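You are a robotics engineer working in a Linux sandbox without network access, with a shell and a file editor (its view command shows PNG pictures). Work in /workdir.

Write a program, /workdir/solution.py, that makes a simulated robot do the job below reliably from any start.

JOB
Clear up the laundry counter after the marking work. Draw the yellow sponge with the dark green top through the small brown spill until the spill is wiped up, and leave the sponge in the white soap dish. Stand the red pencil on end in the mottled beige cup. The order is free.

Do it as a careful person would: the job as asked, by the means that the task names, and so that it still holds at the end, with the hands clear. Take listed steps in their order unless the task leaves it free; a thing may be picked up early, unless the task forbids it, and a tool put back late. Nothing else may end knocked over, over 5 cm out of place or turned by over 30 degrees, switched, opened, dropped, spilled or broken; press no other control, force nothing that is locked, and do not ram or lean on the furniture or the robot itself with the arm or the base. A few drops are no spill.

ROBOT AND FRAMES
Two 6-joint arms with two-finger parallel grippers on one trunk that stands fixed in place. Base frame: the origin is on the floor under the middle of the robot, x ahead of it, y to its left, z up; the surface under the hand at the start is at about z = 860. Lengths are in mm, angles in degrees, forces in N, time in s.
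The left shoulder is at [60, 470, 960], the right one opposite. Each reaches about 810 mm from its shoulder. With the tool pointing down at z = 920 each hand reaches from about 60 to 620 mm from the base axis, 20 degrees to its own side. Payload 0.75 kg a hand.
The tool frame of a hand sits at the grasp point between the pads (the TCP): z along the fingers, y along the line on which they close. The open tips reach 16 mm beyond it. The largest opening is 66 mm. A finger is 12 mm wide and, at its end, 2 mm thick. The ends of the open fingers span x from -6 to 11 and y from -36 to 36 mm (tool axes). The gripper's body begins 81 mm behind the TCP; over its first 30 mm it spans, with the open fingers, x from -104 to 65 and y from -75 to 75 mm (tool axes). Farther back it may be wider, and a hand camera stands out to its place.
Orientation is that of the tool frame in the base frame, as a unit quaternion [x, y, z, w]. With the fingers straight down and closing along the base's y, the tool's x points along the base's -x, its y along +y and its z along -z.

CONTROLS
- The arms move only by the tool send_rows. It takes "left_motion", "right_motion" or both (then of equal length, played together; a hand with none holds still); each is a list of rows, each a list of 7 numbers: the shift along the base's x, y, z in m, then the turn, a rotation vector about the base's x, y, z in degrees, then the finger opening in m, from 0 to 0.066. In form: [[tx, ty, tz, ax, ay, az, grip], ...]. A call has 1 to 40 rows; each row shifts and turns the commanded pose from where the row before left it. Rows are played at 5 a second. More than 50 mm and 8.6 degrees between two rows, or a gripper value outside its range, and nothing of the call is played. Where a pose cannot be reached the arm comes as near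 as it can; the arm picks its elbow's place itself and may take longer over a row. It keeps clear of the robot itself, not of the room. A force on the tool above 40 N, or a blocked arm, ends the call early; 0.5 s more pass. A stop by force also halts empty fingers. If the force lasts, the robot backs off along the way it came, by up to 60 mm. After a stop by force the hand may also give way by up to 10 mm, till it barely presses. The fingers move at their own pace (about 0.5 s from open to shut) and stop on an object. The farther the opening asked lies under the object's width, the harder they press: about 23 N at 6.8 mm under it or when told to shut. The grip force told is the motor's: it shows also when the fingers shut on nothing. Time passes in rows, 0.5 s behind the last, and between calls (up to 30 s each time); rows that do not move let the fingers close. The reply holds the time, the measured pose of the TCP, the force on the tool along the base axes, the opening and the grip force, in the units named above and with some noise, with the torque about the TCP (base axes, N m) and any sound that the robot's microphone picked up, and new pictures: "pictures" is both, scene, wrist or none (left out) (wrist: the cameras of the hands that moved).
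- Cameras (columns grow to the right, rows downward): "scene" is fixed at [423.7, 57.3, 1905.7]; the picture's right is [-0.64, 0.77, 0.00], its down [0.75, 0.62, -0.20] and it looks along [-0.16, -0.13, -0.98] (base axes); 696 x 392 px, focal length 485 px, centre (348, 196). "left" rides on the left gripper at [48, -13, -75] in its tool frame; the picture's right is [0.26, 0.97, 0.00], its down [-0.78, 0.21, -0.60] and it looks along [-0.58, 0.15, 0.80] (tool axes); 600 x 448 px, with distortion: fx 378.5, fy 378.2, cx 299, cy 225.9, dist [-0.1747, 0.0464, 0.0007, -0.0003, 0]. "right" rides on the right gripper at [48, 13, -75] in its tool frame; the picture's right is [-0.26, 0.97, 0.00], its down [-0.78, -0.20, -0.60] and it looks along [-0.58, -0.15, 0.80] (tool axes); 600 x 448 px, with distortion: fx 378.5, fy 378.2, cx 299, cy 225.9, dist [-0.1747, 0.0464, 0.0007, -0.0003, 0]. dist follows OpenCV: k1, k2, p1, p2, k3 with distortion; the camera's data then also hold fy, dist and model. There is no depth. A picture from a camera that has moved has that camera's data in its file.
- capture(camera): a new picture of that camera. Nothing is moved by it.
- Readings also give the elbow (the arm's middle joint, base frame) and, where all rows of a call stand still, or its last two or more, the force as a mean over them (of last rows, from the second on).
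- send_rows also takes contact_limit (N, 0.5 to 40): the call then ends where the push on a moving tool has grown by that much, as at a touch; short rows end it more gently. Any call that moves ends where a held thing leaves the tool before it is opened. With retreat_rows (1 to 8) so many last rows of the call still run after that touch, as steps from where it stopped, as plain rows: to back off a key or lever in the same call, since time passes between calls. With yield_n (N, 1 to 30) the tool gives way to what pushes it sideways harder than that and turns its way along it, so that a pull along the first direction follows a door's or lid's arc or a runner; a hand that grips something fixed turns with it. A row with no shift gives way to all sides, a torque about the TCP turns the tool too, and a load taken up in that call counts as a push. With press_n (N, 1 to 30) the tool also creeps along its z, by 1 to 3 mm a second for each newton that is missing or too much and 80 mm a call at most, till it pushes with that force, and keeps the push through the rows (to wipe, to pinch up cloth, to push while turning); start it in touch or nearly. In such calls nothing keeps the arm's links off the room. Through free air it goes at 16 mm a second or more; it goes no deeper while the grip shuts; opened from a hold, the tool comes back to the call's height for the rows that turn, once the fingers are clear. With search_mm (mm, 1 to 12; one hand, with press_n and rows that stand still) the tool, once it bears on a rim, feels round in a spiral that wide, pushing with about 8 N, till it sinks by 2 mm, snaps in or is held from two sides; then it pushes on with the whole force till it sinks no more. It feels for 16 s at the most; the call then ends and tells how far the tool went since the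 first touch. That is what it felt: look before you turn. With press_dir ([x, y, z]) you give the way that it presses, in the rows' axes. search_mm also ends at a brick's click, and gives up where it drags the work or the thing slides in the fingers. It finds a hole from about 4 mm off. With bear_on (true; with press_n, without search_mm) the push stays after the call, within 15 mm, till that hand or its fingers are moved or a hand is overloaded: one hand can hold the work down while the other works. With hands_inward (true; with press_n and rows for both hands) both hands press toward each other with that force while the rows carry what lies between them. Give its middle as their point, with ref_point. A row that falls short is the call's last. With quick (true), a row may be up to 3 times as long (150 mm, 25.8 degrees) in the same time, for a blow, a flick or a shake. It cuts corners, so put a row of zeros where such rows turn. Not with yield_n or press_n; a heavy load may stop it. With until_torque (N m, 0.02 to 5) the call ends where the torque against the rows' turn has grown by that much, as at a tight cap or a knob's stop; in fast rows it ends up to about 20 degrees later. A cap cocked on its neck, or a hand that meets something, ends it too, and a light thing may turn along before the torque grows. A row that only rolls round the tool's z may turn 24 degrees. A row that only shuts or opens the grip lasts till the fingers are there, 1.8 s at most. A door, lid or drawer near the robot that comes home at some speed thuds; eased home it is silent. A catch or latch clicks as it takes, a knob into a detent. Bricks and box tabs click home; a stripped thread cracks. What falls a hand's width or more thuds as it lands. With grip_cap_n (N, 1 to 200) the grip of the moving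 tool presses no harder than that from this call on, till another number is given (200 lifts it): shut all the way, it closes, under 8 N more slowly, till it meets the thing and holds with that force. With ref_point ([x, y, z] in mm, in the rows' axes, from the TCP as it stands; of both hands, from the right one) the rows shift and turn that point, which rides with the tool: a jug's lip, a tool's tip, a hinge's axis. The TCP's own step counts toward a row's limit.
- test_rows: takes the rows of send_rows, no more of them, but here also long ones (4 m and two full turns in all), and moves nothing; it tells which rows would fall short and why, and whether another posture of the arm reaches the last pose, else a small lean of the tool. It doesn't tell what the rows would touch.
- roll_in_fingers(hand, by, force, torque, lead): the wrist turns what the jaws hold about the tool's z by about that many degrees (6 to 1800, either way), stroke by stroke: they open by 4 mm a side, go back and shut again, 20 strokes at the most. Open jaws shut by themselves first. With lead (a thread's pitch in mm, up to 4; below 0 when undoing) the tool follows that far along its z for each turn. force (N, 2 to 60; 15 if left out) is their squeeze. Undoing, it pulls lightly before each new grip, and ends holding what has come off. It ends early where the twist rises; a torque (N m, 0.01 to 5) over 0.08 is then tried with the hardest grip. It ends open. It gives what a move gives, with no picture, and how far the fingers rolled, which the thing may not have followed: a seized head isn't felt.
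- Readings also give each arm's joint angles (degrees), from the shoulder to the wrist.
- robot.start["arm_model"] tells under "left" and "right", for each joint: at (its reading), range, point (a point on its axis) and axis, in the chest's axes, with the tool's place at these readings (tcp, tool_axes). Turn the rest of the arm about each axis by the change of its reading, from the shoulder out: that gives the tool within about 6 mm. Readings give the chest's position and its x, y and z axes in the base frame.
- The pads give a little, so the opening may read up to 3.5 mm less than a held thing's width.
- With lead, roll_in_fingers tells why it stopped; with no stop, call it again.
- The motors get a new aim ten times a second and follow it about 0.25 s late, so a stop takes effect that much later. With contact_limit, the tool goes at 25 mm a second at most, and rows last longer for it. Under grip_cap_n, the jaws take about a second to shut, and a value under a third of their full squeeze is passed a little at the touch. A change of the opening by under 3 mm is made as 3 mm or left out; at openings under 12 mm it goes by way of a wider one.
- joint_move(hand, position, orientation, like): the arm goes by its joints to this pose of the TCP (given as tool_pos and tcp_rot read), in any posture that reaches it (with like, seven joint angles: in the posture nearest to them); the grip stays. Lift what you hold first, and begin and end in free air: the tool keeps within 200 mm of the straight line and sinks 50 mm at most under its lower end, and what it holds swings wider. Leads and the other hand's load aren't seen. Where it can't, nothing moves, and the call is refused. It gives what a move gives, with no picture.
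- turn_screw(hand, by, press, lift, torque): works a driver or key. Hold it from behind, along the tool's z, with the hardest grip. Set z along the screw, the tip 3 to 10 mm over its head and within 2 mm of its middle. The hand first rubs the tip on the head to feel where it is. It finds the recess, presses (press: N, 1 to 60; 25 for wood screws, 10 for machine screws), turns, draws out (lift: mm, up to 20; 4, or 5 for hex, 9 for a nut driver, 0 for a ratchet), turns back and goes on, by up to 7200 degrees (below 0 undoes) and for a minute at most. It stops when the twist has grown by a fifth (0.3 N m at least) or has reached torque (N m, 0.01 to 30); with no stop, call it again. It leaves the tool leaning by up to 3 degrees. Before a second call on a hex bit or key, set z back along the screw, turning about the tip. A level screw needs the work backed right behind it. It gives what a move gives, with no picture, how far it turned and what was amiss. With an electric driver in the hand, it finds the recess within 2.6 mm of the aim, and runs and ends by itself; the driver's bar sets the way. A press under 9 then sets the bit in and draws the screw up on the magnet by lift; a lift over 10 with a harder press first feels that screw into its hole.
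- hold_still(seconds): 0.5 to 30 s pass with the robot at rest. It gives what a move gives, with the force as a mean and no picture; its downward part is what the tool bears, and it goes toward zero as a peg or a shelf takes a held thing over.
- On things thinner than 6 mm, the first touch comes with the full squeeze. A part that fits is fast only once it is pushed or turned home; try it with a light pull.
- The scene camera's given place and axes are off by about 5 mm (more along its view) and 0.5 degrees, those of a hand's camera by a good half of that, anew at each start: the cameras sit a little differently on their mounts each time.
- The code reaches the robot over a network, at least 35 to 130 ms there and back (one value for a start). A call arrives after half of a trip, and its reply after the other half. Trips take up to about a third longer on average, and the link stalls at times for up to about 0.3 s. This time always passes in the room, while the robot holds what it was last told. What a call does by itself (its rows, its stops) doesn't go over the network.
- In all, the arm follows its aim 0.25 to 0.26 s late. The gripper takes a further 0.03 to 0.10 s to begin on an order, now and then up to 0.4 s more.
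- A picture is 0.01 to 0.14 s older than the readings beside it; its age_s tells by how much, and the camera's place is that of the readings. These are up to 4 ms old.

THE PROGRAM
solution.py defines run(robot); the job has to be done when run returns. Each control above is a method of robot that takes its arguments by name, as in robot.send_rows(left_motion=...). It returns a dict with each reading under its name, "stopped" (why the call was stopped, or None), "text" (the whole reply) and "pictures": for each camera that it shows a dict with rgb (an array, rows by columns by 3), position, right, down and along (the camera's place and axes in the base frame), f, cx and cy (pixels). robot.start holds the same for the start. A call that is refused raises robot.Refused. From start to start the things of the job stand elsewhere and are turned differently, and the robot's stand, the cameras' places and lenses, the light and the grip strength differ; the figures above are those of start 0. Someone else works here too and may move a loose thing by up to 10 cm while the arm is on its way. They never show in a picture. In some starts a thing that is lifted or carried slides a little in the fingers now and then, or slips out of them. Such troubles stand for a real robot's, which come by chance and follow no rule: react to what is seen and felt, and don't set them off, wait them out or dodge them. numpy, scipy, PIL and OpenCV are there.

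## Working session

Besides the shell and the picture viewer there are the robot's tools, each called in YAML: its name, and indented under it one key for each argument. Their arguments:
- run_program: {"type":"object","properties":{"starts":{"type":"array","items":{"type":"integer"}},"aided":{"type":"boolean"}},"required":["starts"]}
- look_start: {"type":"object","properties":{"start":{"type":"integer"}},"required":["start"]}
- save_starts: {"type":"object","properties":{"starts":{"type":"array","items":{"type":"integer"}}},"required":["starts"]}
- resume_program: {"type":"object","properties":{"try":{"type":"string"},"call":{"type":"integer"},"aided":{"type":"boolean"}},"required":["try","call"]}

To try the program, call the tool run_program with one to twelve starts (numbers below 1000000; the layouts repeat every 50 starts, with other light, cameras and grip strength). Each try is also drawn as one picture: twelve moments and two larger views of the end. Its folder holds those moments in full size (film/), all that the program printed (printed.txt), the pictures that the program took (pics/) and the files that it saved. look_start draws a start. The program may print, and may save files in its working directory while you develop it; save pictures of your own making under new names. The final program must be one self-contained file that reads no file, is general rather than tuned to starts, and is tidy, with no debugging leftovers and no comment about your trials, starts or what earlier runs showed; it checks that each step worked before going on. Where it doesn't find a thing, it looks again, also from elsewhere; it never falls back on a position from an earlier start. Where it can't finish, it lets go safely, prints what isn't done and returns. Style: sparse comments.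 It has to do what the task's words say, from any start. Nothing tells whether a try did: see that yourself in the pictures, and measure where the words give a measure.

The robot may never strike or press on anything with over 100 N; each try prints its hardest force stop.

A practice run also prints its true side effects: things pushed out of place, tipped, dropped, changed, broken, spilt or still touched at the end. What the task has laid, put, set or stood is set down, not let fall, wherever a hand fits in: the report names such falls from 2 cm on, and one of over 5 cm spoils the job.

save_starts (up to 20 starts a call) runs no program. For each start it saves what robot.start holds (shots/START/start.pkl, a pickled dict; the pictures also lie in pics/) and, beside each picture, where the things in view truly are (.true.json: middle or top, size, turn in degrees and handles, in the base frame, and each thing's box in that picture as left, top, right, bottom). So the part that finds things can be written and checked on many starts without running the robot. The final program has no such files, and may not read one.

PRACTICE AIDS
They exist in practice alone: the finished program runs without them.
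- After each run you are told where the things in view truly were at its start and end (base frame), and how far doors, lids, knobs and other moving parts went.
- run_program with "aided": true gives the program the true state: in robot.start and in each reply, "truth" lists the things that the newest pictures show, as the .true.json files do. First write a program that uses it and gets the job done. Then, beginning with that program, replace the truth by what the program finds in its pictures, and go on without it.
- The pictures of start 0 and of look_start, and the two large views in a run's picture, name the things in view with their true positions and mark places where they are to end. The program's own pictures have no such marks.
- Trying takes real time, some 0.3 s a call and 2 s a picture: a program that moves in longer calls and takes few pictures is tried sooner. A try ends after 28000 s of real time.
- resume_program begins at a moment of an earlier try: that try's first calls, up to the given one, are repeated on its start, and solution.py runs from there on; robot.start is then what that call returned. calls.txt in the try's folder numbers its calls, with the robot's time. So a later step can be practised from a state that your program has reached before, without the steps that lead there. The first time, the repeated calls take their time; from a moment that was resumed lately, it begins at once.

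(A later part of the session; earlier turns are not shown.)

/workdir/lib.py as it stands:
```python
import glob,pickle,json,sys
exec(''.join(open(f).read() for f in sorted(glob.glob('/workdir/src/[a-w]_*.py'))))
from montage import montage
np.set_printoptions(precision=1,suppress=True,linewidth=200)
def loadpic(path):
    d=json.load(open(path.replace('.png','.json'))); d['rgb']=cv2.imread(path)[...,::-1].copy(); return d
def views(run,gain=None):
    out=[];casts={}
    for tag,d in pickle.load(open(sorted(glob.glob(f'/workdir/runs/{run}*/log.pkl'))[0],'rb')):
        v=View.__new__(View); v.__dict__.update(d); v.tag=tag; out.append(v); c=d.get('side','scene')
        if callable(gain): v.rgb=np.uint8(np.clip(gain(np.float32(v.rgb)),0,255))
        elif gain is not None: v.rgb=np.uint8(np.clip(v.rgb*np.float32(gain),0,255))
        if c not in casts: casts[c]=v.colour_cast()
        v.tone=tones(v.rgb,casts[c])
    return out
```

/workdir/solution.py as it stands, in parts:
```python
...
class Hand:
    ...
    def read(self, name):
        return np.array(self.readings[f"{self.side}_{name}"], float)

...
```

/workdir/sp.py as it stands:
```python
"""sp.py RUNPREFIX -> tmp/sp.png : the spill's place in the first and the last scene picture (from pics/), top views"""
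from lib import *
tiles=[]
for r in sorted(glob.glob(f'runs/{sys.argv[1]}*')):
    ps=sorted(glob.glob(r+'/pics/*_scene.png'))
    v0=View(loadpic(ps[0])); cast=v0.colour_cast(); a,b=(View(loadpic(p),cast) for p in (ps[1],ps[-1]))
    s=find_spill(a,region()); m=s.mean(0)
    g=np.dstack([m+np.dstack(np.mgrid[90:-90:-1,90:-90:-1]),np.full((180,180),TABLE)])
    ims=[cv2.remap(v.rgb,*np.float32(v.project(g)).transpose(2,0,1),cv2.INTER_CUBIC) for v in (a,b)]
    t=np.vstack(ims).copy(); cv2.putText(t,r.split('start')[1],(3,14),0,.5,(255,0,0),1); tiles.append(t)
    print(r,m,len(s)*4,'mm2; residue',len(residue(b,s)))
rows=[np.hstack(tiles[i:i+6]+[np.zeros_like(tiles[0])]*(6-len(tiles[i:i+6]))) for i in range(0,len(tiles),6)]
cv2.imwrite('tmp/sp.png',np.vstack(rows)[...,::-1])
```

```bash
cd /workdir; rm -rf tmp/src_061; cp -r src tmp/src_061; python sp.py 061; for d in runs/061_*; do echo $(basename $d) $(grep -A1 "straddle" $d/notes.txt | grep close_sponge | sed 's/.*\] \[/[/' | tr '\n' ' ') aim: $(grep -A1 "aimed" $d/notes.txt | grep close_sponge | sed 's/.*shift//; s/\] \[.*\]/]/' | tr '\n' ' '); done; grep -h "ROOM" runs/061_*/notes.txt | sort | uniq -c
```

```text
runs/061_start125 [482.3  66.7] 2184 mm2; residue 0
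runs/061_start126 [476.1  70.6] 2264 mm2; residue 0
runs/061_start127 [478.5  16.6] 2308 mm2; residue 0
runs/061_start128 [524.1 -27.3] 2220 mm2; residue 0
runs/061_start129 [482.   39.8] 2096 mm2; residue 0
runs/061_start130 [477.5  61.2] 2444 mm2; residue 0
runs/061_start131 [476.  -26.8] 2420 mm2; residue 0
runs/061_start133 [476.7 -36. ] 2304 mm2; residue 0
runs/061_start134 [492.2  73.8] 2380 mm2; residue 0
runs/061_start135 [537.3 -30.3] 2288 mm2; residue 0
runs/061_start136 [483.  65.] 2300 mm2; residue 0
runs/061_start138 [468.5  27.2] 2180 mm2; residue 0
061_start125 [-0.8 -0.3 -4.2] 0.82 [ 0.1 -0.7 -1.7] 0.97 aim: [-1.6 -1.1 -1.7] 1.0 [-1.6 -2.4 -2.5] 0.99
061_start126 [-0.8 0.1 0.1] 0.88 [ 0.3 -0.7 -3.3] 0.85 aim: [-1. 2.6 -3.6] 1.0 [ 2.1 -2.8 3.4] 1.0
061_start127 [ 1.3 -0.4 1.5] 0.8 [ 0.8 -0.4 1.4] 0.83 aim: [0.5 0.4 0.3] 0.99 [0.9 0.8 0.4] 1.0
061_start128 [ 0.2 -0.5 -2. ] 0.83 [ 0.3 -0.6 -1.9] 0.79 aim: [-1.2 1.1 -1.2] 1.0 [-2.5 1.1 -0.9] 1.0
061_start129 [-0.9 2.6 0.9] 0.79 [ 0.7 -0.6 0.2] 0.9 aim: [ 3.7 -0.3 1. ] 0.88 [ 0.7 -1.2 0.2] 1.0
061_start130 [-0.9 -0.1 -1.1] 0.76 [-0.3 -0.3 1.5] 0.82 aim: [ 6.3 -1.2 6.2] 0.99 [ 6.1 -0.9 6.6] 0.99
061_start131 [ 0.5 0. -1.1] 0.82 [ 0.6 -0.4 -1.8] 0.83 aim: [ 1.6 0.5 -2.3] 1.0 [ 1.2 0.1 -2.1] 1.0
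061_start133 [-0.1 0.3 0.2] 0.86 [0. 0.3 0.5] 0.89 aim: [ 1.4 -0.3 0.2] 1.0 [ 2. -0.5 0. ] 1.0
061_start134 [ 2.4 -0.1 -2.4] 0.81 [ 1.8 -0.6 -1.3] 0.84 aim: [ 1.8 -1.1 0.7] 0.96 [ 2.7 -1.8 -1.7] 0.99
061_start135 [ 0. -0.8 -2.1] 0.83 [-0.1 -0.6 -2.9] 0.83 aim: [ 0.8 -0.3 -1.8] 1.0 [-0.7 -0.5 -1.7] 1.0
061_start136 [ 1.1 -0.7 0.8] 0.73 [-0.1 -0.7 -2.4] 0.87 aim: [-2.1 -0. -2.5] 0.98 [ 2.2 -0.2 1.9] 1.0
061_start138 [ 2.3 -0.5 -2.9] 0.88 [-0. -0.5 -3. ] 0.81 aim: [-1.6 -0.1 0.5] 1.0 [-1.5 -0.2 0.7] 1.0
      1    ROOM g/seat/travel right walls 7 clutter 137
      1    ROOM glance/vantage/travel right walls -4 clutter 150
      1    ROOM run/sight/travel right walls 7 clutter 130
      1    ROOM survey/park/travel right walls -6 clutter 145
```

View /workdir/tmp/sp.png

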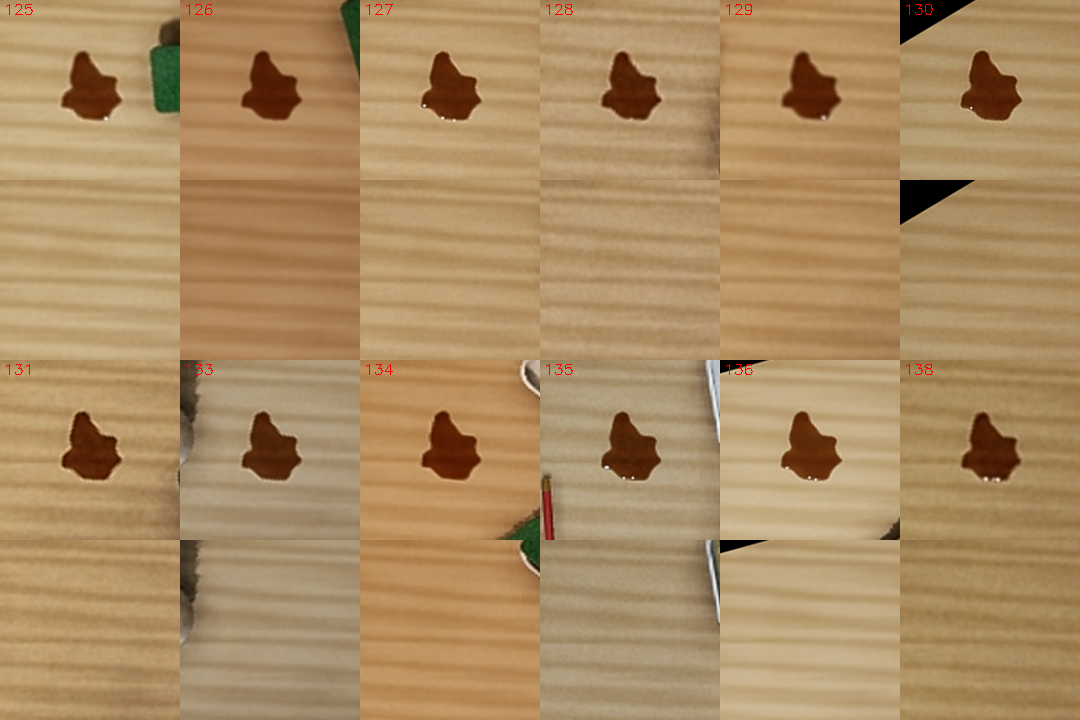

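```bash
cd /workdir && cat build.sh && ./build.sh && wc solution.py && awk 'length>120 {print FILENAME": "FNR": "length}' solution.py && python3 -c "import ast;ast.parse(open('solution.py').read())" && sed -n 1,420p solution.py
```

```text
#!/bin/bash
cd /workdir; cat src/[a-w]_*.py "$@" > solution.py; python3 -m py_compile solution.py && wc -l solution.py
1962 solution.py
 1962 11412 93782 solution.py
"""Wipe the spill with the sponge, leave it in the soap dish, and stand the pencil in the cup."""
import copy
import itertools

import cv2
import numpy as np
from scipy import ndimage
from scipy.optimize import least_squares
from scipy.spatial.transform import Rotation

TABLE = 860.0
UP = np.array([0.0, 0.0, 1.0])
DOWN = np.diag([-1.0, 1.0, -1.0])
OPEN = 66.0
TIP = 16.0


def first(option):
    return option[0]


def turn(vector):
    return Rotation.from_rotvec(np.asarray(vector, float), degrees=True).as_matrix()


def turn_of(matrix):
    return Rotation.from_matrix(matrix).as_rotvec(degrees=True)


def wrap(angle, period=360.0):
    return (angle + period / 2) % period - period / 2


def heading(vector):
    return float(np.degrees(np.arctan2(vector[1], vector[0])))


def toward(yaw):
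    return np.array([np.cos(np.radians(yaw)), np.sin(np.radians(yaw)), 0.0])


def at(xy, z):
    return np.array([xy[0], xy[1], z], float)


def attitude(yaw, pitch=0.0):
    """Fingers down, the camera facing yaw; pitch swings the fingers toward yaw."""
    return turn([0, 0, yaw]) @ turn([0, -pitch, 0]) @ DOWN


def yaw_pitch(rot):
    yaw = heading(rot[:, 1]) - 90
    return yaw, float(np.degrees(np.arctan2(rot[:, 2] @ toward(yaw), -rot[2, 2])))


class Kinematics:
    def __init__(self, model, chest):
        self.used = [i for i, (low, high) in enumerate(model["range"]) if high > low]
        self.zero, self.limits, points, axes = (
            np.array(model[key], float)[self.used] for key in ("at", "range", "point", "axis"))
        self.points = points + chest
        self.axes = axes / np.linalg.norm(axes, axis=1, keepdims=True)
        self.tcp = np.array(model["tcp"]) + chest
        self.rot = Rotation.from_matrix(np.array(model["tool_axes"]).T).as_matrix()

    def forward(self, joints):
        rot, shift, points, axes = np.eye(3), np.zeros(3), [], []
        steps = turn(self.axes * (joints - self.zero)[:, None])
        for point, axis, step in zip(self.points, self.axes, steps):
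            points.append(rot @ point + shift)
            axes.append(rot @ axis)
            shift = shift + rot @ (point - step @ point)
            rot = rot @ step
        tcp, axes = rot @ self.tcp + shift, np.array(axes)
        jacobian = np.vstack([np.radians(np.cross(axes, tcp - np.array(points)).T), axes.T])
        return tcp, rot @ self.rot, jacobian

    def inverse(self, pos, rot, joints):
        """The joint angles for a pose, found from a nearby posture, or None."""
        joints = np.array(joints, float)
        for _ in range(25):
            tcp, now, jacobian = self.forward(joints)
            miss = np.r_[pos - tcp, turn_of(rot @ now.T)]
            if np.abs(miss).max() < 0.02:
                return joints
            step = np.linalg.solve(jacobian.T @ jacobian + 1e-3 * np.eye(6), jacobian.T @ miss)
            joints += step * min(1.0, 20 / np.abs(step).max())
        return None

    def margin(self, joints):
        if joints is None:
            return -1.0
        return float(min((joints - self.limits[:, 0]).min(), (self.limits[:, 1] - joints).min()))


WOOD = np.float32([0.15, 0.31, 5.0])


def raw_tones(rgb):
    """Log red/green, log green/blue and log brightness."""
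    log = np.log(rgb.astype(np.float32) + 6)
    return np.dstack([log[..., 0] - log[..., 1], log[..., 1] - log[..., 2], log[..., 1]])


def tones(rgb, cast):
    """The tones relative to the counter's wood."""
    tone = raw_tones(rgb) - cast
    redness, warmth, light = np.moveaxis(tone, 2, 0)
    wood = (redness > 0.06) & (redness < 0.36) & (warmth > 0.19) & (warmth < 0.55) & (light > 4.4)
    return tone - (np.median(tone[wood], axis=0) if wood.mean() > 0.02 else WOOD)


def ramp(value, zero, one):
    return np.clip((value - zero) / (one - zero), 0, 1)


def sample(image, uv):
    uv = np.float32(uv)
    return cv2.remap(image, uv[..., 0], uv[..., 1], cv2.INTER_LINEAR)


class View:
    """A picture with its camera's pose."""

    def __init__(self, picture, cast=0.0, rot=None, pos=None):
        self.rgb = picture["rgb"]
        self.tone = tones(self.rgb, cast)
        self.focal = np.array([picture["f"], picture.get("fy", picture["f"])])
        self.centre = np.array([picture["cx"], picture["cy"]])
        self.dist = np.array(picture.get("dist", np.zeros(5)), float)
        axes = np.array([picture["right"], picture["down"], picture["along"]], float).T
        self.rot = Rotation.from_matrix(axes).as_matrix() if rot is None else rot
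        self.pos = np.array(picture["position"], float) if pos is None else pos
        self.free = np.ones(self.rgb.shape[:2], np.float32)

    def project(self, points, rot=None, pos=None):
        rot, pos = (self.rot, self.pos) if rot is None else (rot, pos)
        local = (np.asarray(points, float) - pos) @ rot
        depth = np.maximum(local[..., 2], 1e-3 + 0.2 * np.abs(local[..., :2]).max(-1))
        x, y = local[..., 0] / depth, local[..., 1] / depth
        k1, k2, p1, p2, k3 = self.dist
        r = x * x + y * y
        gain = 1 + r * (k1 + r * (k2 + r * k3))
        return self.centre + self.focal * np.stack(
            [x * gain + 2 * p1 * x * y + p2 * (r + 2 * x * x),
             y * gain + p1 * (r + 2 * y * y) + 2 * p2 * x * y], -1)

    def colour_cast(self):
        """How the camera tints the wood, the warmest of the counter's large surfaces."""
        spots = np.stack(np.broadcast_arrays(*np.mgrid[340:600:5, -700:700:5], TABLE), -1)
        tone = sample(raw_tones(self.rgb), self.project(spots))
        tone = tone[tone[..., 2] > max(np.percentile(tone[..., 2], 98) - 1.2, 3)]
        if len(tone) < 300:
            return 0.0
        warmth = tone[:, 0] + tone[:, 1]
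        return np.median(tone[warmth > np.percentile(warmth, 70) - 0.25], axis=0) - WOOD

    def rays(self, uv):
        flat = ((np.asarray(uv, float) - self.centre) / self.focal).reshape(-1, 1, 2)
        flat = cv2.undistortPointsIter(flat, np.eye(3), self.dist, None, None, (3, 30, 1e-8))[:, 0]
        return np.c_[flat, np.ones(len(flat))] @ self.rot.T

    def hit(self, uv, z):
        rays = self.rays(uv)
        return self.pos + rays * (z - self.pos[2]) / np.minimum(rays[:, 2:], -1e-3)


def edge_offsets(score, free, uv, normals, reach):
    """Along each normal, where score falls most steeply, and by how much."""
    steps = np.arange(-reach - 2, reach + 3)
    line = uv[:, None] + steps[None, :, None] * normals[:, None]
    profile, seen = sample(score, line), sample(free, line) > 0.99
    fall = (profile[:, :-4] + profile[:, 1:-3] - profile[:, 3:-1] - profile[:, 4:]) / 2
    fall *= seen[:, :-4] & seen[:, 4:]
    best = np.clip(np.argmax(fall * (1 - 0.3 * np.abs(steps[2:-2]) / reach), 1), 1, 2 * reach - 1)
    before, peak, after = (fall[np.arange(len(uv)), best + k] for k in (-1, 0, 1))
    nudge = np.clip(0.5 * (after - before) / np.maximum(2 * peak - before - after, 1e-6), -1, 1)
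    return best - reach + nudge, peak * (before > 0) * (after > 0)


def fit_outline(outline, start, spread, stages, free, used=True):
    """Fit the parameters of outline(x) -> (points, points just outside) to edges, in stages of (score, reach).

    Returns them with the share of visible points that lie on an edge, and those edges' summed strength."""
    x, spread = np.array(start, float), np.array(spread, float)
    for score, reach in stages:
        uv, outside = outline(x)
        normals = (outside - uv) / np.linalg.norm(outside - uv, axis=1, keepdims=True)
        offset, strength = edge_offsets(np.float32(score), free, uv, normals, reach)
        good = (strength > 0.09) & used
        if good.sum() < 8:
            return x, 0.0, 0
        edges, weight = uv + normals * offset[:, None], np.minimum(strength[good], 0.6)

        def misses(x):
            return ((outline(x)[0] - edges) * normals).sum(1)[good]

        def residuals(x):
            miss = misses(x)
            return np.r_[weight * miss / (1 + (miss / (0.3 * reach)) ** 2) ** 0.35, (x - start) / spread]

        x = least_squares(residuals, x, x_scale=spread, max_nfev=8).x
    close = np.abs(misses(x)) < 2 * reach / 3
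    visible = (sample(free, uv[None])[0] > 0.99) & used
    return x, close.sum() / max(1, visible.sum()), weight[close].sum()


CELL = 2.0
CORNER = np.array([200.0, -500.0])
GRID = CORNER + CELL * np.dstack(np.mgrid[:290, :510])

SPONGE = (47.5, 32.5, 7.0)  # half length, half width, corner radius
SPONGE_TOP = TABLE + 32
DISH = (55.0, 40.0, 20.0)
DISH_TOP = TABLE + 16
PENCIL_HALF, PAINT_HALF, PENCIL_RADIUS = 65.0, 51.0, 4.5
CUP_RADIUS, CUP_INSIDE, CUP_TOP, CUP_FLOOR = 35.5, 31.5, TABLE + 90, TABLE + 7


class Thing:
    raised = 0.0  # how much higher than usual it reaches

    def __init__(self, xy, yaw=0.0, score=1.0):
        self.xy, self.yaw, self.score = np.array(xy[:2], float), float(yaw), float(score)

    def local(self, xy):
        return (np.asarray(xy)[..., :2] - self.xy) @ turn([0, 0, self.yaw])[:2, :2]


def cells_of(points):
    return tuple(np.clip(np.int32((points[:, :2] - CORNER) / CELL), 0, np.array(GRID.shape[:2]) - 1).T)


def box_distance(local, shape):
    """Signed distance from a rounded rectangle."""
    over = np.abs(local) - np.array(shape[:2]) + shape[2]
    return np.linalg.norm(np.maximum(over, 0), axis=-1) + np.minimum(over.max(-1), 0) - shape[2]


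def green(tone):
    return ramp(tone[..., 0], -0.3, -0.8) * ramp(tone[..., 1], -0.25, 0.0)


def greenish(tone):
    """Dark green, also where it is seen at a slant and looks pale."""
    return (ramp(tone[..., 0] - 0.5 * np.minimum(tone[..., 1], 0), -0.13, -0.38)
            * ramp(tone[..., 2] + 1.5 * np.minimum(tone[..., 1], 0.25), 0.14, -0.04))


def deep_green(tone):
    """Tells the sponge from a green cloth in shadow."""
    return greenish(tone) * ramp(tone[..., 2] + 3 * (tone[..., 0] + tone[..., 1]), -1.6, -2.6)


def yellow(tone):
    return ramp(tone[..., 1], 0.08, 0.2) * ramp(tone[..., 0], 0.0, -0.08) * ramp(tone[..., 0], -0.4, -0.25)


def grey(tone):
    return ramp(tone[..., 1], -0.05, -0.19) * ramp(np.abs(tone[..., 0] + 0.12), 0.26, 0.16)


def white(tone):
    return grey(tone) * ramp(tone[..., 2], -1.2, -0.6)


def red(tone):
    return ramp(tone[..., 0] - 0.55 * np.maximum(tone[..., 1], 0), 0.2, 0.55)


def brown(tone):
    return ramp(tone[..., 1], 0.25, 0.6) * ramp(tone[..., 0], 0.12, 0.3) * (1 - red(tone))


def wooden(tone):
    """Bare counter, in light or in shadow."""
    shade = np.clip(-tone[..., 2], 0, 1.2)
    return (ramp(np.abs(tone[..., 0] - 0.06 * shade), 0.2, 0.12)
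            * ramp(np.abs(tone[..., 1] - 0.07 * shade - 0.03), 0.24, 0.15)
            * ramp(tone[..., 2], -2.2, -1.7))


def from_above(view, score, z):
    """score and the seen area, resampled onto the counter's grid at height z."""
    uv = view.project(np.dstack([GRID, np.full(GRID.shape[:2], z)]))
    seen = np.float32(sample(view.free, uv) > 0.99)
    return sample(np.float32(score), uv) * seen, seen


def best_box(view, score, z, shape, inner, outer, allowed, step=6, in_view=0.0):
    """The best place for a rounded rectangle with score in the band inner and none in outer."""
    score, seen = from_above(view, score, z)
    reach = int((np.hypot(*shape[:2]) + outer[1]) / CELL) + 1
    offsets = CELL * np.dstack(np.mgrid[-reach:reach + 1, -reach:reach + 1])
    best = Thing((0, 0), 0, -1)
    for yaw in range(0, 180, step):
        distance = box_distance(Thing((0, 0), yaw).local(offsets), shape)
        means = []
        for (low, high), least in ((inner, 0.8), (outer, 0.3)):
            kernel = np.float32((distance > low) & (distance <= high))
            total, share = (cv2.filter2D(image, -1, kernel / kernel.sum(), borderType=cv2.BORDER_CONSTANT)
                            for image in (score, seen))
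            means.append(total / np.maximum(share, least))
        fit = (means[0] - 1.3 * means[1] - 1.5 * np.maximum(in_view - share, 0)) * allowed
        cell = np.unravel_index(np.argmax(fit), fit.shape)
        if fit[cell] > best.score:
            best = Thing(GRID[cell], yaw, fit[cell])
    return best


def region(near=None, radius=160.0):
    inside = (GRID[..., 0] > 240) & (GRID[..., 0] < 730) & (np.abs(GRID[..., 1]) < 470)
    return inside if near is None else inside & (np.linalg.norm(GRID - near, axis=2) < radius)


def find_sponge(view, allowed):
    allowed = allowed & (GRID[..., 1] < 330)
    found = best_box(view, green(view.tone), SPONGE_TOP, SPONGE, (-99, -2), (4, 12), allowed)
    return found if found.score > 0.55 else None


def find_upended(view, allowed):
    """The sponge on its long side; the heading is from its green face to its foam."""
    foam, pad, z = yellow(view.tone), greenish(view.tone), TABLE + 50
    found = best_box(view, np.maximum(foam, pad), z, (47.5, 18.0, 4.0), (-99, -2), (12, 20), allowed)
    local = found.local(GRID)
    parts = [local[(box_distance(local, SPONGE) < 0) & (from_above(view, part, z)[0] > 0.5), 1] for part in (foam, pad)]
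    if found.score < 0.55 or min(map(len, parts)) < 25:
        return None
    return Thing(found.xy, found.yaw + np.copysign(90, parts[0].mean() - parts[1].mean()), found.score)


def find_dish(view, allowed):
    found = best_box(view, white(view.tone), DISH_TOP - 4, DISH, (-99, -2), (4, 12), allowed, in_view=0.85)
    return found if found.score > 0.68 else None


def find_pencil(view, allowed):
    score = red(view.tone)
    shape, allowed = (PAINT_HALF, 3.0, 0.0), allowed & (GRID[..., 1] > GRID[..., 0] - 650)
    found = best_box(view, score, TABLE + PENCIL_RADIUS, shape, (-99, 0), (6, 12), allowed, 4)
    if found.score < 0.5:
        return None
    weight = from_above(view, score, TABLE + PENCIL_RADIUS)[0]
    weight *= box_distance(found.local(GRID), (PAINT_HALF + 15, 10.0, 0.0)) < 0
    points, weight = GRID[weight > 0.3], weight[weight > 0.3]
    middle = np.average(points, 0, weight)
    axis = np.linalg.eigh(np.cov(points.T, aweights=weight))[1][:, 1]
    ends = np.percentile((points - middle) @ axis, [1, 99])
    return Thing(middle + axis * ends.mean(), heading(axis), found.score)


def ring(radius, count=48):
    angles = np.linspace(0, 2 * np.pi, count, endpoint=False)
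    return radius * np.c_[np.cos(angles), np.sin(angles)]


def cup_outline(view, xy):
    """Points on the cup's silhouette, and points just outside them."""
    normals = ring(1.0)
    facing = normals @ (view.pos[:2] - xy) > CUP_RADIUS
    z = np.where(facing, TABLE + 2, CUP_TOP)
    radius = np.where(facing, CUP_RADIUS - 1.5, CUP_RADIUS)[:, None]
    return [view.project(np.c_[xy + normals * (radius + out), z]) for out in (0, 1)]


def find_cup(view, allowed):
    """A pale ring at the rim's height, round a darker inside, on a grey body that stands on wood."""
    light, seen = from_above(view, view.tone[..., 2], CUP_TOP)
    pale = from_above(view, white(view.tone), CUP_TOP)[0]
    votes = np.zeros_like(light)
    for normal in ring(1.0, 32):
        def shifted(image, radius):
            shift = np.float32([[1, 0, -normal[1] * radius / CELL], [0, 1, -normal[0] * radius / CELL]])
            return cv2.warpAffine(image, shift, image.shape[::-1])
        rim = np.maximum(shifted(light, CUP_RADIUS - 1), shifted(light, CUP_RADIUS - 3))
        rise = ramp(rim - shifted(light, CUP_RADIUS - 8), 0.0, 0.2) * shifted(seen, CUP_RADIUS - 8)
        votes += rise * shifted(pale, CUP_RADIUS - 2) / 32
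    votes *= allowed
    peaks = np.argwhere((votes == ndimage.maximum_filter(votes, 9)) & (votes > 0.2))
    best, body, wood = None, np.float32(1 - wooden(view.tone)), np.float32(wooden(view.tone))
    for cell in sorted(map(tuple, peaks), key=lambda c: -votes[c])[:12]:
        near = tuple(slice(max(c - 2, 0), c + 3) for c in cell)
        weight = np.maximum(votes[near] - 0.7 * votes[cell], 0).ravel()
        xy = np.average(GRID[near].reshape(-1, 2), 0, weight)
        edge, outside = cup_outline(view, xy)
        filled = sample(body, (edge - 5 * (outside - edge))[None]).mean()
        alone = sample(wood, (edge + 7 * (outside - edge))[None]).mean()
        score = votes[cell] * (0.4 + 0.6 * filled) * (0.4 + 0.6 * alone)
        if score > 0.3 and (best is None or score > best.score):
            best = Thing(xy, 0, score)
    return best


def find_spill(view, allowed, least=250.0):
    """The grid points of the largest brown patch that lies on wood, or None."""
    wet = (from_above(view, brown(view.tone), TABLE)[0] > 0.5) & allowed
    wood = from_above(view, wooden(view.tone), TABLE)[0]
    labels, count = ndimage.label(ndimage.binary_opening(wet))
    best = None
    for label in range(1, count + 1):
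        patch = labels == label
        area = patch.sum() * CELL ** 2
        if least < area < 12000 and (best is None or patch.sum() > len(best)):
            around = ndimage.binary_dilation(patch, iterations=5) & ~ndimage.binary_dilation(patch, iterations=2)
            if wood[around].mean() > 0.65:
                best = GRID[patch]
    return best


def residue(view, spill):
    """The points of a spill that still look browner than the wood round about, and of any patch nearby."""
    tone, middle, cells = view.tone, spill.mean(0), cells_of(spill)
    stain = from_above(view, tone[..., 0] + tone[..., 1] + 0.13 * np.minimum(tone[..., 2], 0), TABLE)[0]
    wood = from_above(view, wooden(tone), TABLE)[0] > 0.5
    if wood[cells].mean() < 0.7:
        return spill
    left = spill[cv2.GaussianBlur(stain, (0, 0), 1.0)[cells] > np.median(stain[region(middle, 80) & wood]) + 0.25]
    patch = find_spill(view, region(middle, 110), 30)
    left = left if patch is None else np.vstack([left, patch])
```

```bash
cd /workdir && sed -n 420,900p solution.py
```

```text
    left = left if patch is None else np.vstack([left, patch])
    return left if len(left) > 3 else left[:0]


ARM, WRIST = 604.0, 200.0  # from the shoulder to the wrist, and from there to the grasp point
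STRETCH = 575.0  # in a straighter arm the joints' friction alone may read as an overload
LEAST_BEND = 12.0
FINGERTIP = np.array([8.0, 0.0, TIP])
SOFTNESS = np.array([0.3, 0.4, 0.15, 1.5, 0.6, 0.0])  # degrees per N m, for each joint
FRICTION = np.array([[-0.4, -3.3, -2.1, -0.1, -0.3, 0], [0.4, 1.8, 1.6, 0.1, 0.3, 0]])  # N m
FRICTION_PER_MM = np.array([[0, -0.006, 0, 0, 0, 0], [0, 0.002, 0, 0, 0, 0]])


class Trouble(Exception):
    """A step did not go as planned."""


def finger_outline(view, rot, pos):
    """Points on the silhouette of the open fingertips in a hand's picture, and points just outside."""
    front, back, outer = np.array([[8.1, 33, TIP], [-1.6, 33, TIP], [8.1, 35.4, TIP]])
    edges = ((outer + [5.9, 11.5, -28], outer), (front, back), (back, back + [-10.1, 2.8, -28]))
    steps = np.linspace(0.1, 0.9, 12)[:, None]
    points, outside = [], []
    for side in (1, -1):
        for start, end in edges:
            uv = view.project((start + (end - start) * steps) * [1, side, 1], rot, pos)
            along = (uv[-1] - uv[0]) / np.linalg.norm(uv[-1] - uv[0])
            points.append(uv)
            outside.append(uv + side * np.array([-along[1], along[0]]))
    return np.vstack(points), np.vstack(outside)


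def block(xs, ys, zs):
    """Points that fill a box."""
    axes = [np.linspace(low, high, int((high - low) / 28) + 2) for low, high in (xs, ys, zs)]
    return np.stack(np.meshgrid(*axes), -1).reshape(-1, 3)


BODY = np.vstack([block((-28, 28), (-76, 76), (-108, -81)), block((38, 66), (-26, 26), (-98, -68)),
                  block((-120, -40), (-26, 26), (-140, -90)), block((-45, 45), (-45, 45), (-245, -130))])


def fingers(opening):
    sections = (((-2, 8), (0, 3), TIP), ((-7, 11), (0, 8), 2), ((-12, 14), (0, 14), -12), ((-28, 28), (0, 27), -42))
    return np.array([(x, side * (opening / 2 + y), z)
                     for xs, ys, z in sections for x in xs for y in ys for side in (1, -1)])


def hull(pos, rot, opening, load=()):
    """Points all over the gripper and what it holds."""
    return pos + np.vstack([BODY, fingers(opening), *load]) @ rot.T


class Hand:
    def __init__(self, robot, side, readings):
        self.robot, self.side, self.readings = robot, side, readings
        self.kin = Kinematics(robot.start["arm_model"][side], np.array(robot.start["chest position"]))
        self.shoulder = self.kin.points[1]
        self.grip, self.load, self.most_stretch = OPEN, [], STRETCH
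        self.tilt, self.lift = np.eye(3), 0.0  # how the hand truly lies against its readings
        self.lens = View(robot.start["pictures"][side])
        self.cast = self.lens.colour_cast()
        self.eye_rot, self.eye_pos = self.rot.T @ self.lens.rot, (self.lens.pos - self.pos) @ self.rot

    def read(self, name):
        return np.array(self.readings[f"{self.side}_{name}"], float)

    @property
    def pos(self):
        return self.read("tool_pos") + self.lift * UP

    @property
    def rot(self):
        return self.tilt @ Rotation.from_quat(self.read("tcp_rot")).as_matrix()

    def solve(self, pos, rot, joints):
        return self.kin.inverse(pos - self.lift * UP, self.tilt.T @ rot, joints)

    @property
    def joints(self):
        rough = self.read("joint angles")[self.kin.used]
        fine = self.solve(self.pos, self.rot, rough)
        return rough if fine is None else fine

    @property
    def width(self):
        return float(self.read("gripper_width"))

    @property
    def holds(self):
        return self.read("gripper_force") > 1.5 and self.width > 3

    def outward(self, pos):
        return heading(np.asarray(pos)[:2] - self.shoulder[:2])

    def posture(self, pos, rot):
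        """The joint angles for a pose with the elbow up and the wrist bent forward, or None."""
        wrist = pos - WRIST * rot[:, 2]
        span = wrist - self.shoulder
        if np.linalg.norm(span) > ARM - 7:
            return None
        slope = np.degrees(np.arctan2(np.hypot(*span[:2]), span[2]))
        bend = np.degrees(np.arccos(np.linalg.norm(span) / ARM))
        rest = attitude(self.outward(wrist), 180 - slope - bend).T @ rot
        sign = self.kin.axes[0, 2]
        return self.solve(pos, rot, [sign * self.outward(wrist), slope - bend - 11, 2 * bend + 11,
                                     sign * heading(rest[:, 2]), np.degrees(np.arccos(np.clip(rest[2, 2], -1, 1))),
                                     sign * heading(rest[2] * [-1, 1, 0])])

    def stretch(self, pos, rot):
        return np.linalg.norm(pos - WRIST * rot[:, 2] - self.shoulder)

    def bend(self, pos, rot, extra=0.0):
        """The wrist's bend in a pose; zero where that is out of reach."""
        joints = self.posture(pos, rot) if self.stretch(pos, rot) <= self.most_stretch + extra else None
        return joints[4] if self.kin.margin(joints) > 2 else 0.0

    def reaches(self, pos, rot):
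        return self.bend(pos, rot) > LEAST_BEND

    def lean_to_reach(self, pos, rot, pivot, most=40):
        """The least outward lean about pivot that brings a pose within reach, and that pose; or None."""
        for lean in range(0, most + 1, 4):
            swing = turn(-lean * toward(self.outward(pivot) + 90))
            pose = pivot + swing @ (pos - pivot), swing @ rot
            if self.reaches(*pose):
                return lean, pose
        return None

    def above(self, pos, rot, rise):
        for back in (0.0, 0.2, 0.5):
            place = pos + rise * (UP - back * toward(self.outward(pos)))
            found = self.lean_to_reach(place, rot, place)
            if found:
                return found[1]
        raise Trouble("a place is out of reach")

    def sweep(self, postures):
        """Poses on the way through postures, with the joints turning evenly."""
        poses = []
        for start, end in zip([self.joints] + postures, postures):
            speeds = [self.kin.forward(joints)[2] @ (end - start) for joints in np.linspace(start, end, 5)]
            count = max(max(np.linalg.norm(s[:3]) / 30, np.linalg.norm(s[3:]) / 6, 1) for s in speeds)
            for joints in np.linspace(start, end, int(np.ceil(count)) + 1)[1:]:
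                pos, rot, _ = self.kin.forward(joints)
                poses.append((pos + self.lift * UP, self.tilt @ rot))
        return poses

    def line(self, stops, step):
        """Poses on the straight way through stops."""
        poses = []
        for (pos, rot), (next_pos, next_rot) in zip([(self.pos, self.rot)] + stops, stops):
            spin = turn_of(next_rot @ rot.T)
            count = int(max(np.linalg.norm(next_pos - pos) / step, np.linalg.norm(spin) / 6)) + 1
            poses += [(pos + (next_pos - pos) * k, turn(spin * k) @ rot) for k in np.arange(1, count + 1) / count]
        return poses

    def strain(self):
        """How far each joint trails its command, and how far it does so when sliding back or forth."""
        tcp, rot, jacobian = self.kin.forward(self.joints)
        force, lever = self.read("ft_force"), WRIST * rot[:, 2]
        torque = np.degrees(jacobian[:3]).T @ force + jacobian[3:].T @ (
            1000 * self.read("wrist_torque") - np.cross(lever, force))
        stretch = np.linalg.norm((tcp - lever - self.shoulder)[:2]) - 390
        return -torque / 1000 * SOFTNESS, *((FRICTION + stretch * FRICTION_PER_MM) * SOFTNESS)

    def rows_for(self, poses):
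        """Rows through as many poses as one call takes, each joint led by its friction."""
        rows, joints, (lag, low, high) = [], self.joints, self.strain()
        pos, rot, _ = self.kin.forward(joints + lag)
        for count, pose in enumerate(poses, 1):
            last, joints = joints, self.solve(*pose, joints)
            if joints is None:
                raise Trouble("a pose is out of reach")
            step = joints - last
            edge = np.where(step > 0, np.maximum(lag, high), np.minimum(lag, low))
            lag = lag + (edge - lag) * np.minimum(np.abs(step) / 0.15, 1)
            next_pos, next_rot, _ = self.kin.forward(joints + lag)
            shift, spin = next_pos - pos, turn_of(next_rot @ rot.T)
            parts = int(max(np.linalg.norm(shift) / 48, np.linalg.norm(spin) / 8.3)) + 1
            rows += [[*(shift / 1000 / parts), *(spin / parts), self.grip / 1000]] * parts
            pos, rot = next_pos, next_rot
            if len(rows) > 34:
                break
        return rows[:40], count

    def play(self, poses):
        """Move through poses; the reason for an early stop, or None."""
        for _ in range(12):
            rows, count = self.rows_for(poses)
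            stopped = self.send(rows)
            if stopped and ("left the tool" not in stopped or self.load and not self.holds):
                return stopped
            if stopped:  # soft foam sets that stop off without leaving the fingers
                count = np.argmin([np.linalg.norm(pos - self.pos) + 3 * np.linalg.norm(turn_of(rot @ self.rot.T))
                                   for pos, rot in poses[:count]])
            poses = poses[count:]
            if not poses:
                return None
        return "the move did not come to its end"

    def send(self, rows, **options):
        try:
            reply = self.robot.send_rows(**{f"{self.side}_motion": np.array(rows, float).tolist()}, **options)
        except self.robot.Refused as refusal:
            raise Trouble(f"a move was refused ({refusal})") from refusal
        self.readings.update(reply)
        if "passed its limit" in (reply["stopped"] or "") and self.stretch(self.pos, self.rot) > STRETCH - 20:
            self.most_stretch = max(self.most_stretch - 6, STRETCH - 24)
        return reply["stopped"]

    def rest(self, rows=1, rise=0.0, **options):
        self.send([[0, 0, rise / rows / 1000, 0, 0, 0, self.grip / 1000]] * rows, **options)

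    def go(self, pos, rot=None, step=30.0):
        return self.play(self.line([(pos, self.rot if rot is None else rot)], step))

    def settle(self, pos, rot, tolerance=1.5, tries=6):
        """Work off what the joints' friction and sag leave of a move."""
        for _ in range(tries):
            if np.linalg.norm(pos - self.pos) < tolerance and np.linalg.norm(turn_of(rot @ self.rot.T)) < 1.5:
                break
            self.go(pos, rot)

    def touch_down(self, pos, rot):
        """Aim a little under a surface; the soft joints make a light touch of that."""
        self.settle(*self.above(pos, rot, 20), tolerance=2.5, tries=3)
        for beyond in (8, 14, 20, 26):
            self.go(pos - beyond * UP, rot, step=6)
            short = self.pos[2] - pos[2] + beyond
            ease = short - (4.5 if self.read("ft_force")[2] > 20 else 8)
            if ease > 2:
                self.rest(rise=ease)
            if short > 4:
                return
        raise Trouble("the fingers did not touch down")

    def set_grip(self, opening, rows=2):
        self.grip = float(opening)
        self.rest(rows)

    def look(self):
        self.rest(pictures="wrist")
        eye = self.rot @ self.eye_rot, self.pos + self.rot @ self.eye_pos
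        view = View(self.readings["pictures"][self.side], self.cast, *eye)
        view.free = self.past_fingers(self.width)
        return view

    def sees(self, points, pos, rot, margin):
        """Whether the camera would show all points from a pose, and nearly all past the open fingers."""
        uv = self.lens.project(points, rot @ self.eye_rot, pos + rot @ self.eye_pos)
        inside = (uv > margin).all() and (uv < np.array(self.lens.rgb.shape[1::-1]) - margin).all()
        return inside and sample(self.past_fingers(OPEN), uv[None]).mean() > 0.85

    def adopt(self, sighting, top):
        """Correct the hand's tilt and height by a thing known to lie level at top, and return that thing."""
        fix = turn(-sighting.tilt)
        centre = self.pos + fix @ (sighting.centre - self.pos)
        self.tilt, self.lift = fix @ self.tilt, self.lift + top - centre[2]
        return Thing(centre, sighting.yaw)

    def past_fingers(self, opening):
        free = np.full(self.lens.rgb.shape[:2], 255, np.uint8)
        blade = [(8.1, 0, TIP), (-1.6, 0, TIP), (8.1, 2.4, TIP), (19, 24, -36), (19, 0, -36), (-21, 0, -36)]
        root = [(x, y, z) for x in (-28, 28) for y in (0, 27) for z in (-38, -50)]
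        for side in (1, -1):
            for corners in (np.array(blade), np.array(root)):
                points = np.vstack([corners * k + corner * (1 - k) for corner in corners for k in (0.25, 0.5, 1)])
                uv = self.lens.project((points + [0, opening / 2, 0]) * [1, side, 1], self.eye_rot, self.eye_pos)
                cv2.fillConvexPoly(free, cv2.convexHull(np.int32(uv)), 0)
        return np.float32(cv2.erode(free, np.ones((9, 9))) > 0)

    def hide(self, view):
        """Mark what this arm covers in another camera's picture."""
        wrist, elbow = self.pos - WRIST * self.rot[:, 2], self.read("elbow")
        cube = block((-45, 45), (-45, 45), (-45, 45))
        parts = (hull(self.pos, self.rot, self.width, self.load), np.vstack([wrist + cube, elbow + cube]),
                 np.vstack([elbow + cube, self.shoulder + cube]))
        for points in parts:
            cv2.fillConvexPoly(view.free, cv2.convexHull(np.int32(view.project(points))), 0)

    def calibrate(self, views):
        """Find where the camera sits from the open fingertips, the only dark thing common to all views."""
        view = views[0]
        dark = ramp(np.max([v.rgb.max(2) for v in views], 0).astype(np.float32), 170, 30)
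        soft = cv2.GaussianBlur(dark, (0, 0), 2)

        def contrast(pos):
            uv, outside = finger_outline(view, self.eye_rot, pos)
            normals = 4 * (outside - uv)
            return (sample(soft, (uv - normals)[None]) - sample(soft, (uv + normals)[None])).mean()

        shifts = itertools.product(np.arange(-9, 9.1, 1.5), np.arange(-9, 9.1, 1.5), range(-12, 13, 2))
        rough = max((self.eye_pos + self.eye_rot @ shift for shift in shifts), key=contrast)
        x, share, _ = fit_outline(
            lambda x: finger_outline(view, self.eye_rot @ turn(x[3:]), rough + x[:3]), np.zeros(6),
            [4, 4, 4, 0.3, 0.3, 0.3], [(dark, reach) for reach in (10, 5, 3)], np.ones_like(dark))
        if share > 0.6:
            self.eye_pos, self.eye_rot = rough + x[:3], self.eye_rot @ turn(x[3:])


SPONGE_EDGES, DISH_EDGES = [(0, 7.0, 0)], [(0, 1.4, -0.75), (0.2, 15.3, 0.4)]


def box_rim(shape, spacing=3.0):
    """Points round a rounded rectangle, and their outward normals."""
    points, normals = [], []
    inner = np.array(shape[:2]) - shape[2]
    for k, corner in enumerate(([1, 1], [-1, 1], [-1, -1], [1, -1])):
        for angle in np.arange(90 * k + 15, 90 * k + 90, 30):
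            normals.append(toward(angle)[:2])
            points.append(inner * corner + shape[2] * normals[-1])
        normal, along = toward(90 * k + 90)[:2], toward(90 * k + 180)[:2]
        for step in np.arange(spacing / 2, 2 * inner[k % 2], spacing):
            normals.append(normal)
            points.append(inner * corner + shape[2] * normal + step * along)
    return np.array(points), np.array(normals)


def outline_of(thing, shape, heights, out=0.0):
    points, normals = box_rim(shape, 10)
    rim = thing.xy + (points + out * normals) @ turn([0, 0, thing.yaw])[:2, :2].T
    return np.vstack([np.c_[rim, np.full(len(rim), z)] for z in heights])


class Sighting(Thing):
    """A box's top as fitted in a hand's picture."""

    def __init__(self, centre, rot, score=1.0):
        super().__init__(centre, heading(rot[:, 0]), score)
        self.centre, self.rot = centre, rot
        self.tilt = turn_of(rot @ turn([0, 0, -self.yaw]))


class BoxFit:
    """Fits a box's top; the sides that face the camera by more than a slope show edges at (slope, depth, inset)."""

    def __init__(self, view, guess, shape, top, edges):
        self.view, self.middle, self.yaw = view, at(guess.xy, top), guess.yaw
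        self.across = toward(heading(self.middle - view.pos) + 90)
        points, normals = box_rim(shape)
        facing = ((guess.local(view.pos) - points) * normals).sum(1) / abs(view.pos[2] - top)
        points, normals = (np.c_[flat, np.zeros(len(flat))] for flat in (points, normals))
        parts = [(facing <= 0, 0.0, 0.0)] + [(facing > slope, depth, inset) for slope, depth, inset in edges]
        rows = [(points[part] - inset * normals[part] - depth * UP, normals[part], np.cross(normals[part], UP))
                for part, depth, inset in parts]
        upright = (facing <= 0) & ((np.roll(facing, 1) > 0) | (np.roll(facing, -1) > 0))
        rows += [(points[upright] - depth * UP, normals[upright], 0 * normals[upright] + UP)
                 for depth in np.arange(1.5, edges[0][1] - 1, 0.7)]
        self.points, self.normals, self.tangents = map(np.vstack, zip(*rows))
        self.far = np.arange(len(self.points)) < (facing <= 0).sum()

    def pose(self, x):
        tilt = x[3] * self.across + x[4] * np.cross(self.across, UP)
        return self.middle + x[:3], turn(tilt) @ turn([0, 0, self.yaw + x[5]])

    def outline(self, x):
        centre, rot = self.pose(x)
        points = np.array([self.points, self.points + self.normals / 2, self.points + self.tangents / 2])
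        uv, out, along = self.view.project(centre + points @ rot.T)
        across = (along - uv)[:, ::-1] * [1, -1]
        return uv, uv + across * np.sign((across * (out - uv)).sum(1, keepdims=True) + 1e-9)

    def fit(self, start, tilts, score, reaches, used=True):
        stages = [(score, reach) for reach in reaches]
        return fit_outline(self.outline, start, [30, 30, 15, *tilts, 10], stages, self.view.free, used)

    def result(self, x, share, support):
        return Sighting(*self.pose(x), share) if share > 0.7 and support > 20 else None


def largest_patch(mask):
    labels = ndimage.label(mask)[0]
    return np.argwhere(labels == 1 + np.argmax(np.bincount(labels.ravel(), minlength=2)[1:]))[:, ::-1]


def rough_place(view, score, guess, shape, top):
    return best_box(view, score, top, shape, (-99, -2), (4, 12), region(guess.xy, 60))


def fit_sponge(view, guess, top=SPONGE_TOP, tilt=4.0):
    def fit(score):
        box = BoxFit(view, rough_place(view, score, guess, SPONGE, top), SPONGE, top, SPONGE_EDGES)
        return box.result(*box.fit(np.zeros(6), [tilt, tilt], score, (40, 30, 20, 12, 6, 3, 3)))

    return fit(greenish(view.tone)) or fit(deep_green(view.tone))


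def fit_dish(view, guess):
    """The near wall may look white or mirror the wood, so its rim and foot are sought together."""
    pale, blue, fits = grey(view.tone), view.tone[..., 2] - view.tone[..., 1], []
    for place in (rough_place(view, pale, guess, DISH, DISH_TOP), guess):
        box = BoxFit(view, place, DISH, DISH_TOP, DISH_EDGES)
        rough = box.fit(np.zeros(6), [1, 2], pale, (30, 20, 12, 6), box.far)[0]
        for tilt in np.arange(-7, 7.1, 1.4):
            x = box.fit(np.r_[rough[:3], tilt, rough[4:]], [0.05, 2], pale, (12, 5), box.far)[0]
            fits.append((box, *box.fit(x, [4, 4], blue, (6, 4, 3))))
    return BoxFit.result(*max(fits, key=lambda fit: fit[3] * fit[2]))


def seen_from(view, centre, rot):
    """The view with its camera placed as it stands to a thing's own axes."""
    moved = copy.copy(view)
    moved.rot, moved.pos = rot.T @ view.rot, (view.pos - centre) @ rot
    return moved


def silhouette(view, body, shape, centre, rot):
    """The filled outline of the largest patch of body at a box's expected place."""
    near, filled = np.zeros_like(body), np.zeros_like(body)
    around = outline_of(Thing((0, 0)), np.add(shape, 25), [0.0])
    cv2.fillConvexPoly(near, cv2.convexHull(np.int32(view.project(centre + around @ rot.T))), 1.0)
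    patch = largest_patch(ndimage.binary_opening(body * near * view.free > 0.5, iterations=3))
    return cv2.fillConvexPoly(filled, cv2.convexHull(np.int32(patch)), 1.0) if len(patch) else filled


def fit_close(view, shape, edges, body, score, centre, rot):
    """A box near a given pose that fills much of the picture."""
    filled = silhouette(view, body, shape, centre, rot)
    for stages in ([(filled, reach) for reach in (70, 50, 30, 15)], [(score, reach) for reach in (10, 6, 4, 3)]):
        box = BoxFit(seen_from(view, centre, rot), Thing((0, 0)), shape, 0.0, edges)
        x, share, support = fit_outline(box.outline, np.zeros(6), (10, 10, 6, 4, 4, 5), stages, view.free)
        shift, spin = box.pose(x)
        centre, rot = centre + rot @ shift, rot @ spin
    return Sighting(centre, rot, share) if share > 0.5 and support > 10 else None


def close_sponge(view, centre, rot):
    def fit(score):
        return fit_close(view, SPONGE, SPONGE_EDGES, score, score, centre, rot)

    return fit(greenish(view.tone)) or fit(deep_green(view.tone))


def close_dish(view, centre, rot):
    return fit_close(view, DISH, DISH_EDGES, grey(view.tone), view.tone[..., 2] - view.tone[..., 1], centre, rot)


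def fit_held(view, centre, rot):
    """The sponge in the fingers, which dent the middle of its sides."""
    score, local = greenish(view.tone), seen_from(view, centre, rot)
    if local.pos[2] < 22:
        return None
    filled = silhouette(view, score, SPONGE, centre, rot)
    box = BoxFit(local, Thing((0, 0)), SPONGE, 0.0, [(0, 6.0, 0)])
    stages = [(filled, reach) for reach in (70, 50, 30, 15)] + [(score, 14), (score, 8)]
    x, share, support = fit_outline(box.outline, np.zeros(6), (4, 0.6, 2, 2, 0.6, 1), stages, view.free,
                                    np.abs(box.points[:, 0]) > 27)
    shift, spin = box.pose(x)
    return Sighting(centre + rot @ shift, rot @ spin, share) if share > 0.6 and support > 10 else None


def pushed_up(before, after, centre, rot):
    """How far the held sponge's edge rose in the fingers between two views, and on which side, in its own axes."""
    view, now = seen_from(before, centre, rot), greenish(after.tone)
    uv = np.argwhere(before.free[::7, ::7] > 0)[:, ::-1] * 7
    spots = view.hit(uv, 0.0)
    near = box_distance(spots[:, :2], SPONGE) < 18
    spots, was = spots[near], greenish(before.tone)[uv[near, 1], uv[near, 0]]

    def misfit(move):
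        uv = view.project(spots @ turn([move[1], -move[0], 0]).T + move[2] * UP)[None]
        return np.average(np.abs(sample(now, uv) - was), weights=sample(after.free, uv) + 1e-6)

    *tilt, rise = min(itertools.product(range(-9, 10), range(-9, 10), range(7)), key=misfit)
    return rise + np.radians(np.abs(tilt)) @ SPONGE[:2], at(tilt, 0) / max(1, np.hypot(*tilt))


def stays_behind(view, centre, rot):
    """Whether the green keeps within the outline of a sponge that lies at a given pose."""
    bounds = centre + outline_of(Thing((0, 0)), np.add(SPONGE, 10), (-10.0, 8.0)) @ rot.T
    inside = cv2.fillConvexPoly(np.zeros_like(view.free), cv2.convexHull(np.int32(view.project(bounds))), 1.0)

    def beyond(score):
        uv = largest_patch(ndimage.binary_opening(score * view.free > 0.5, iterations=3))
        return (1 - inside[uv[:, 1], uv[:, 0]]).sum() / inside.size

    return beyond(greenish(view.tone)) < 0.025 or beyond(deep_green(view.tone)) < 0.004


def rim_share(view, place):
```

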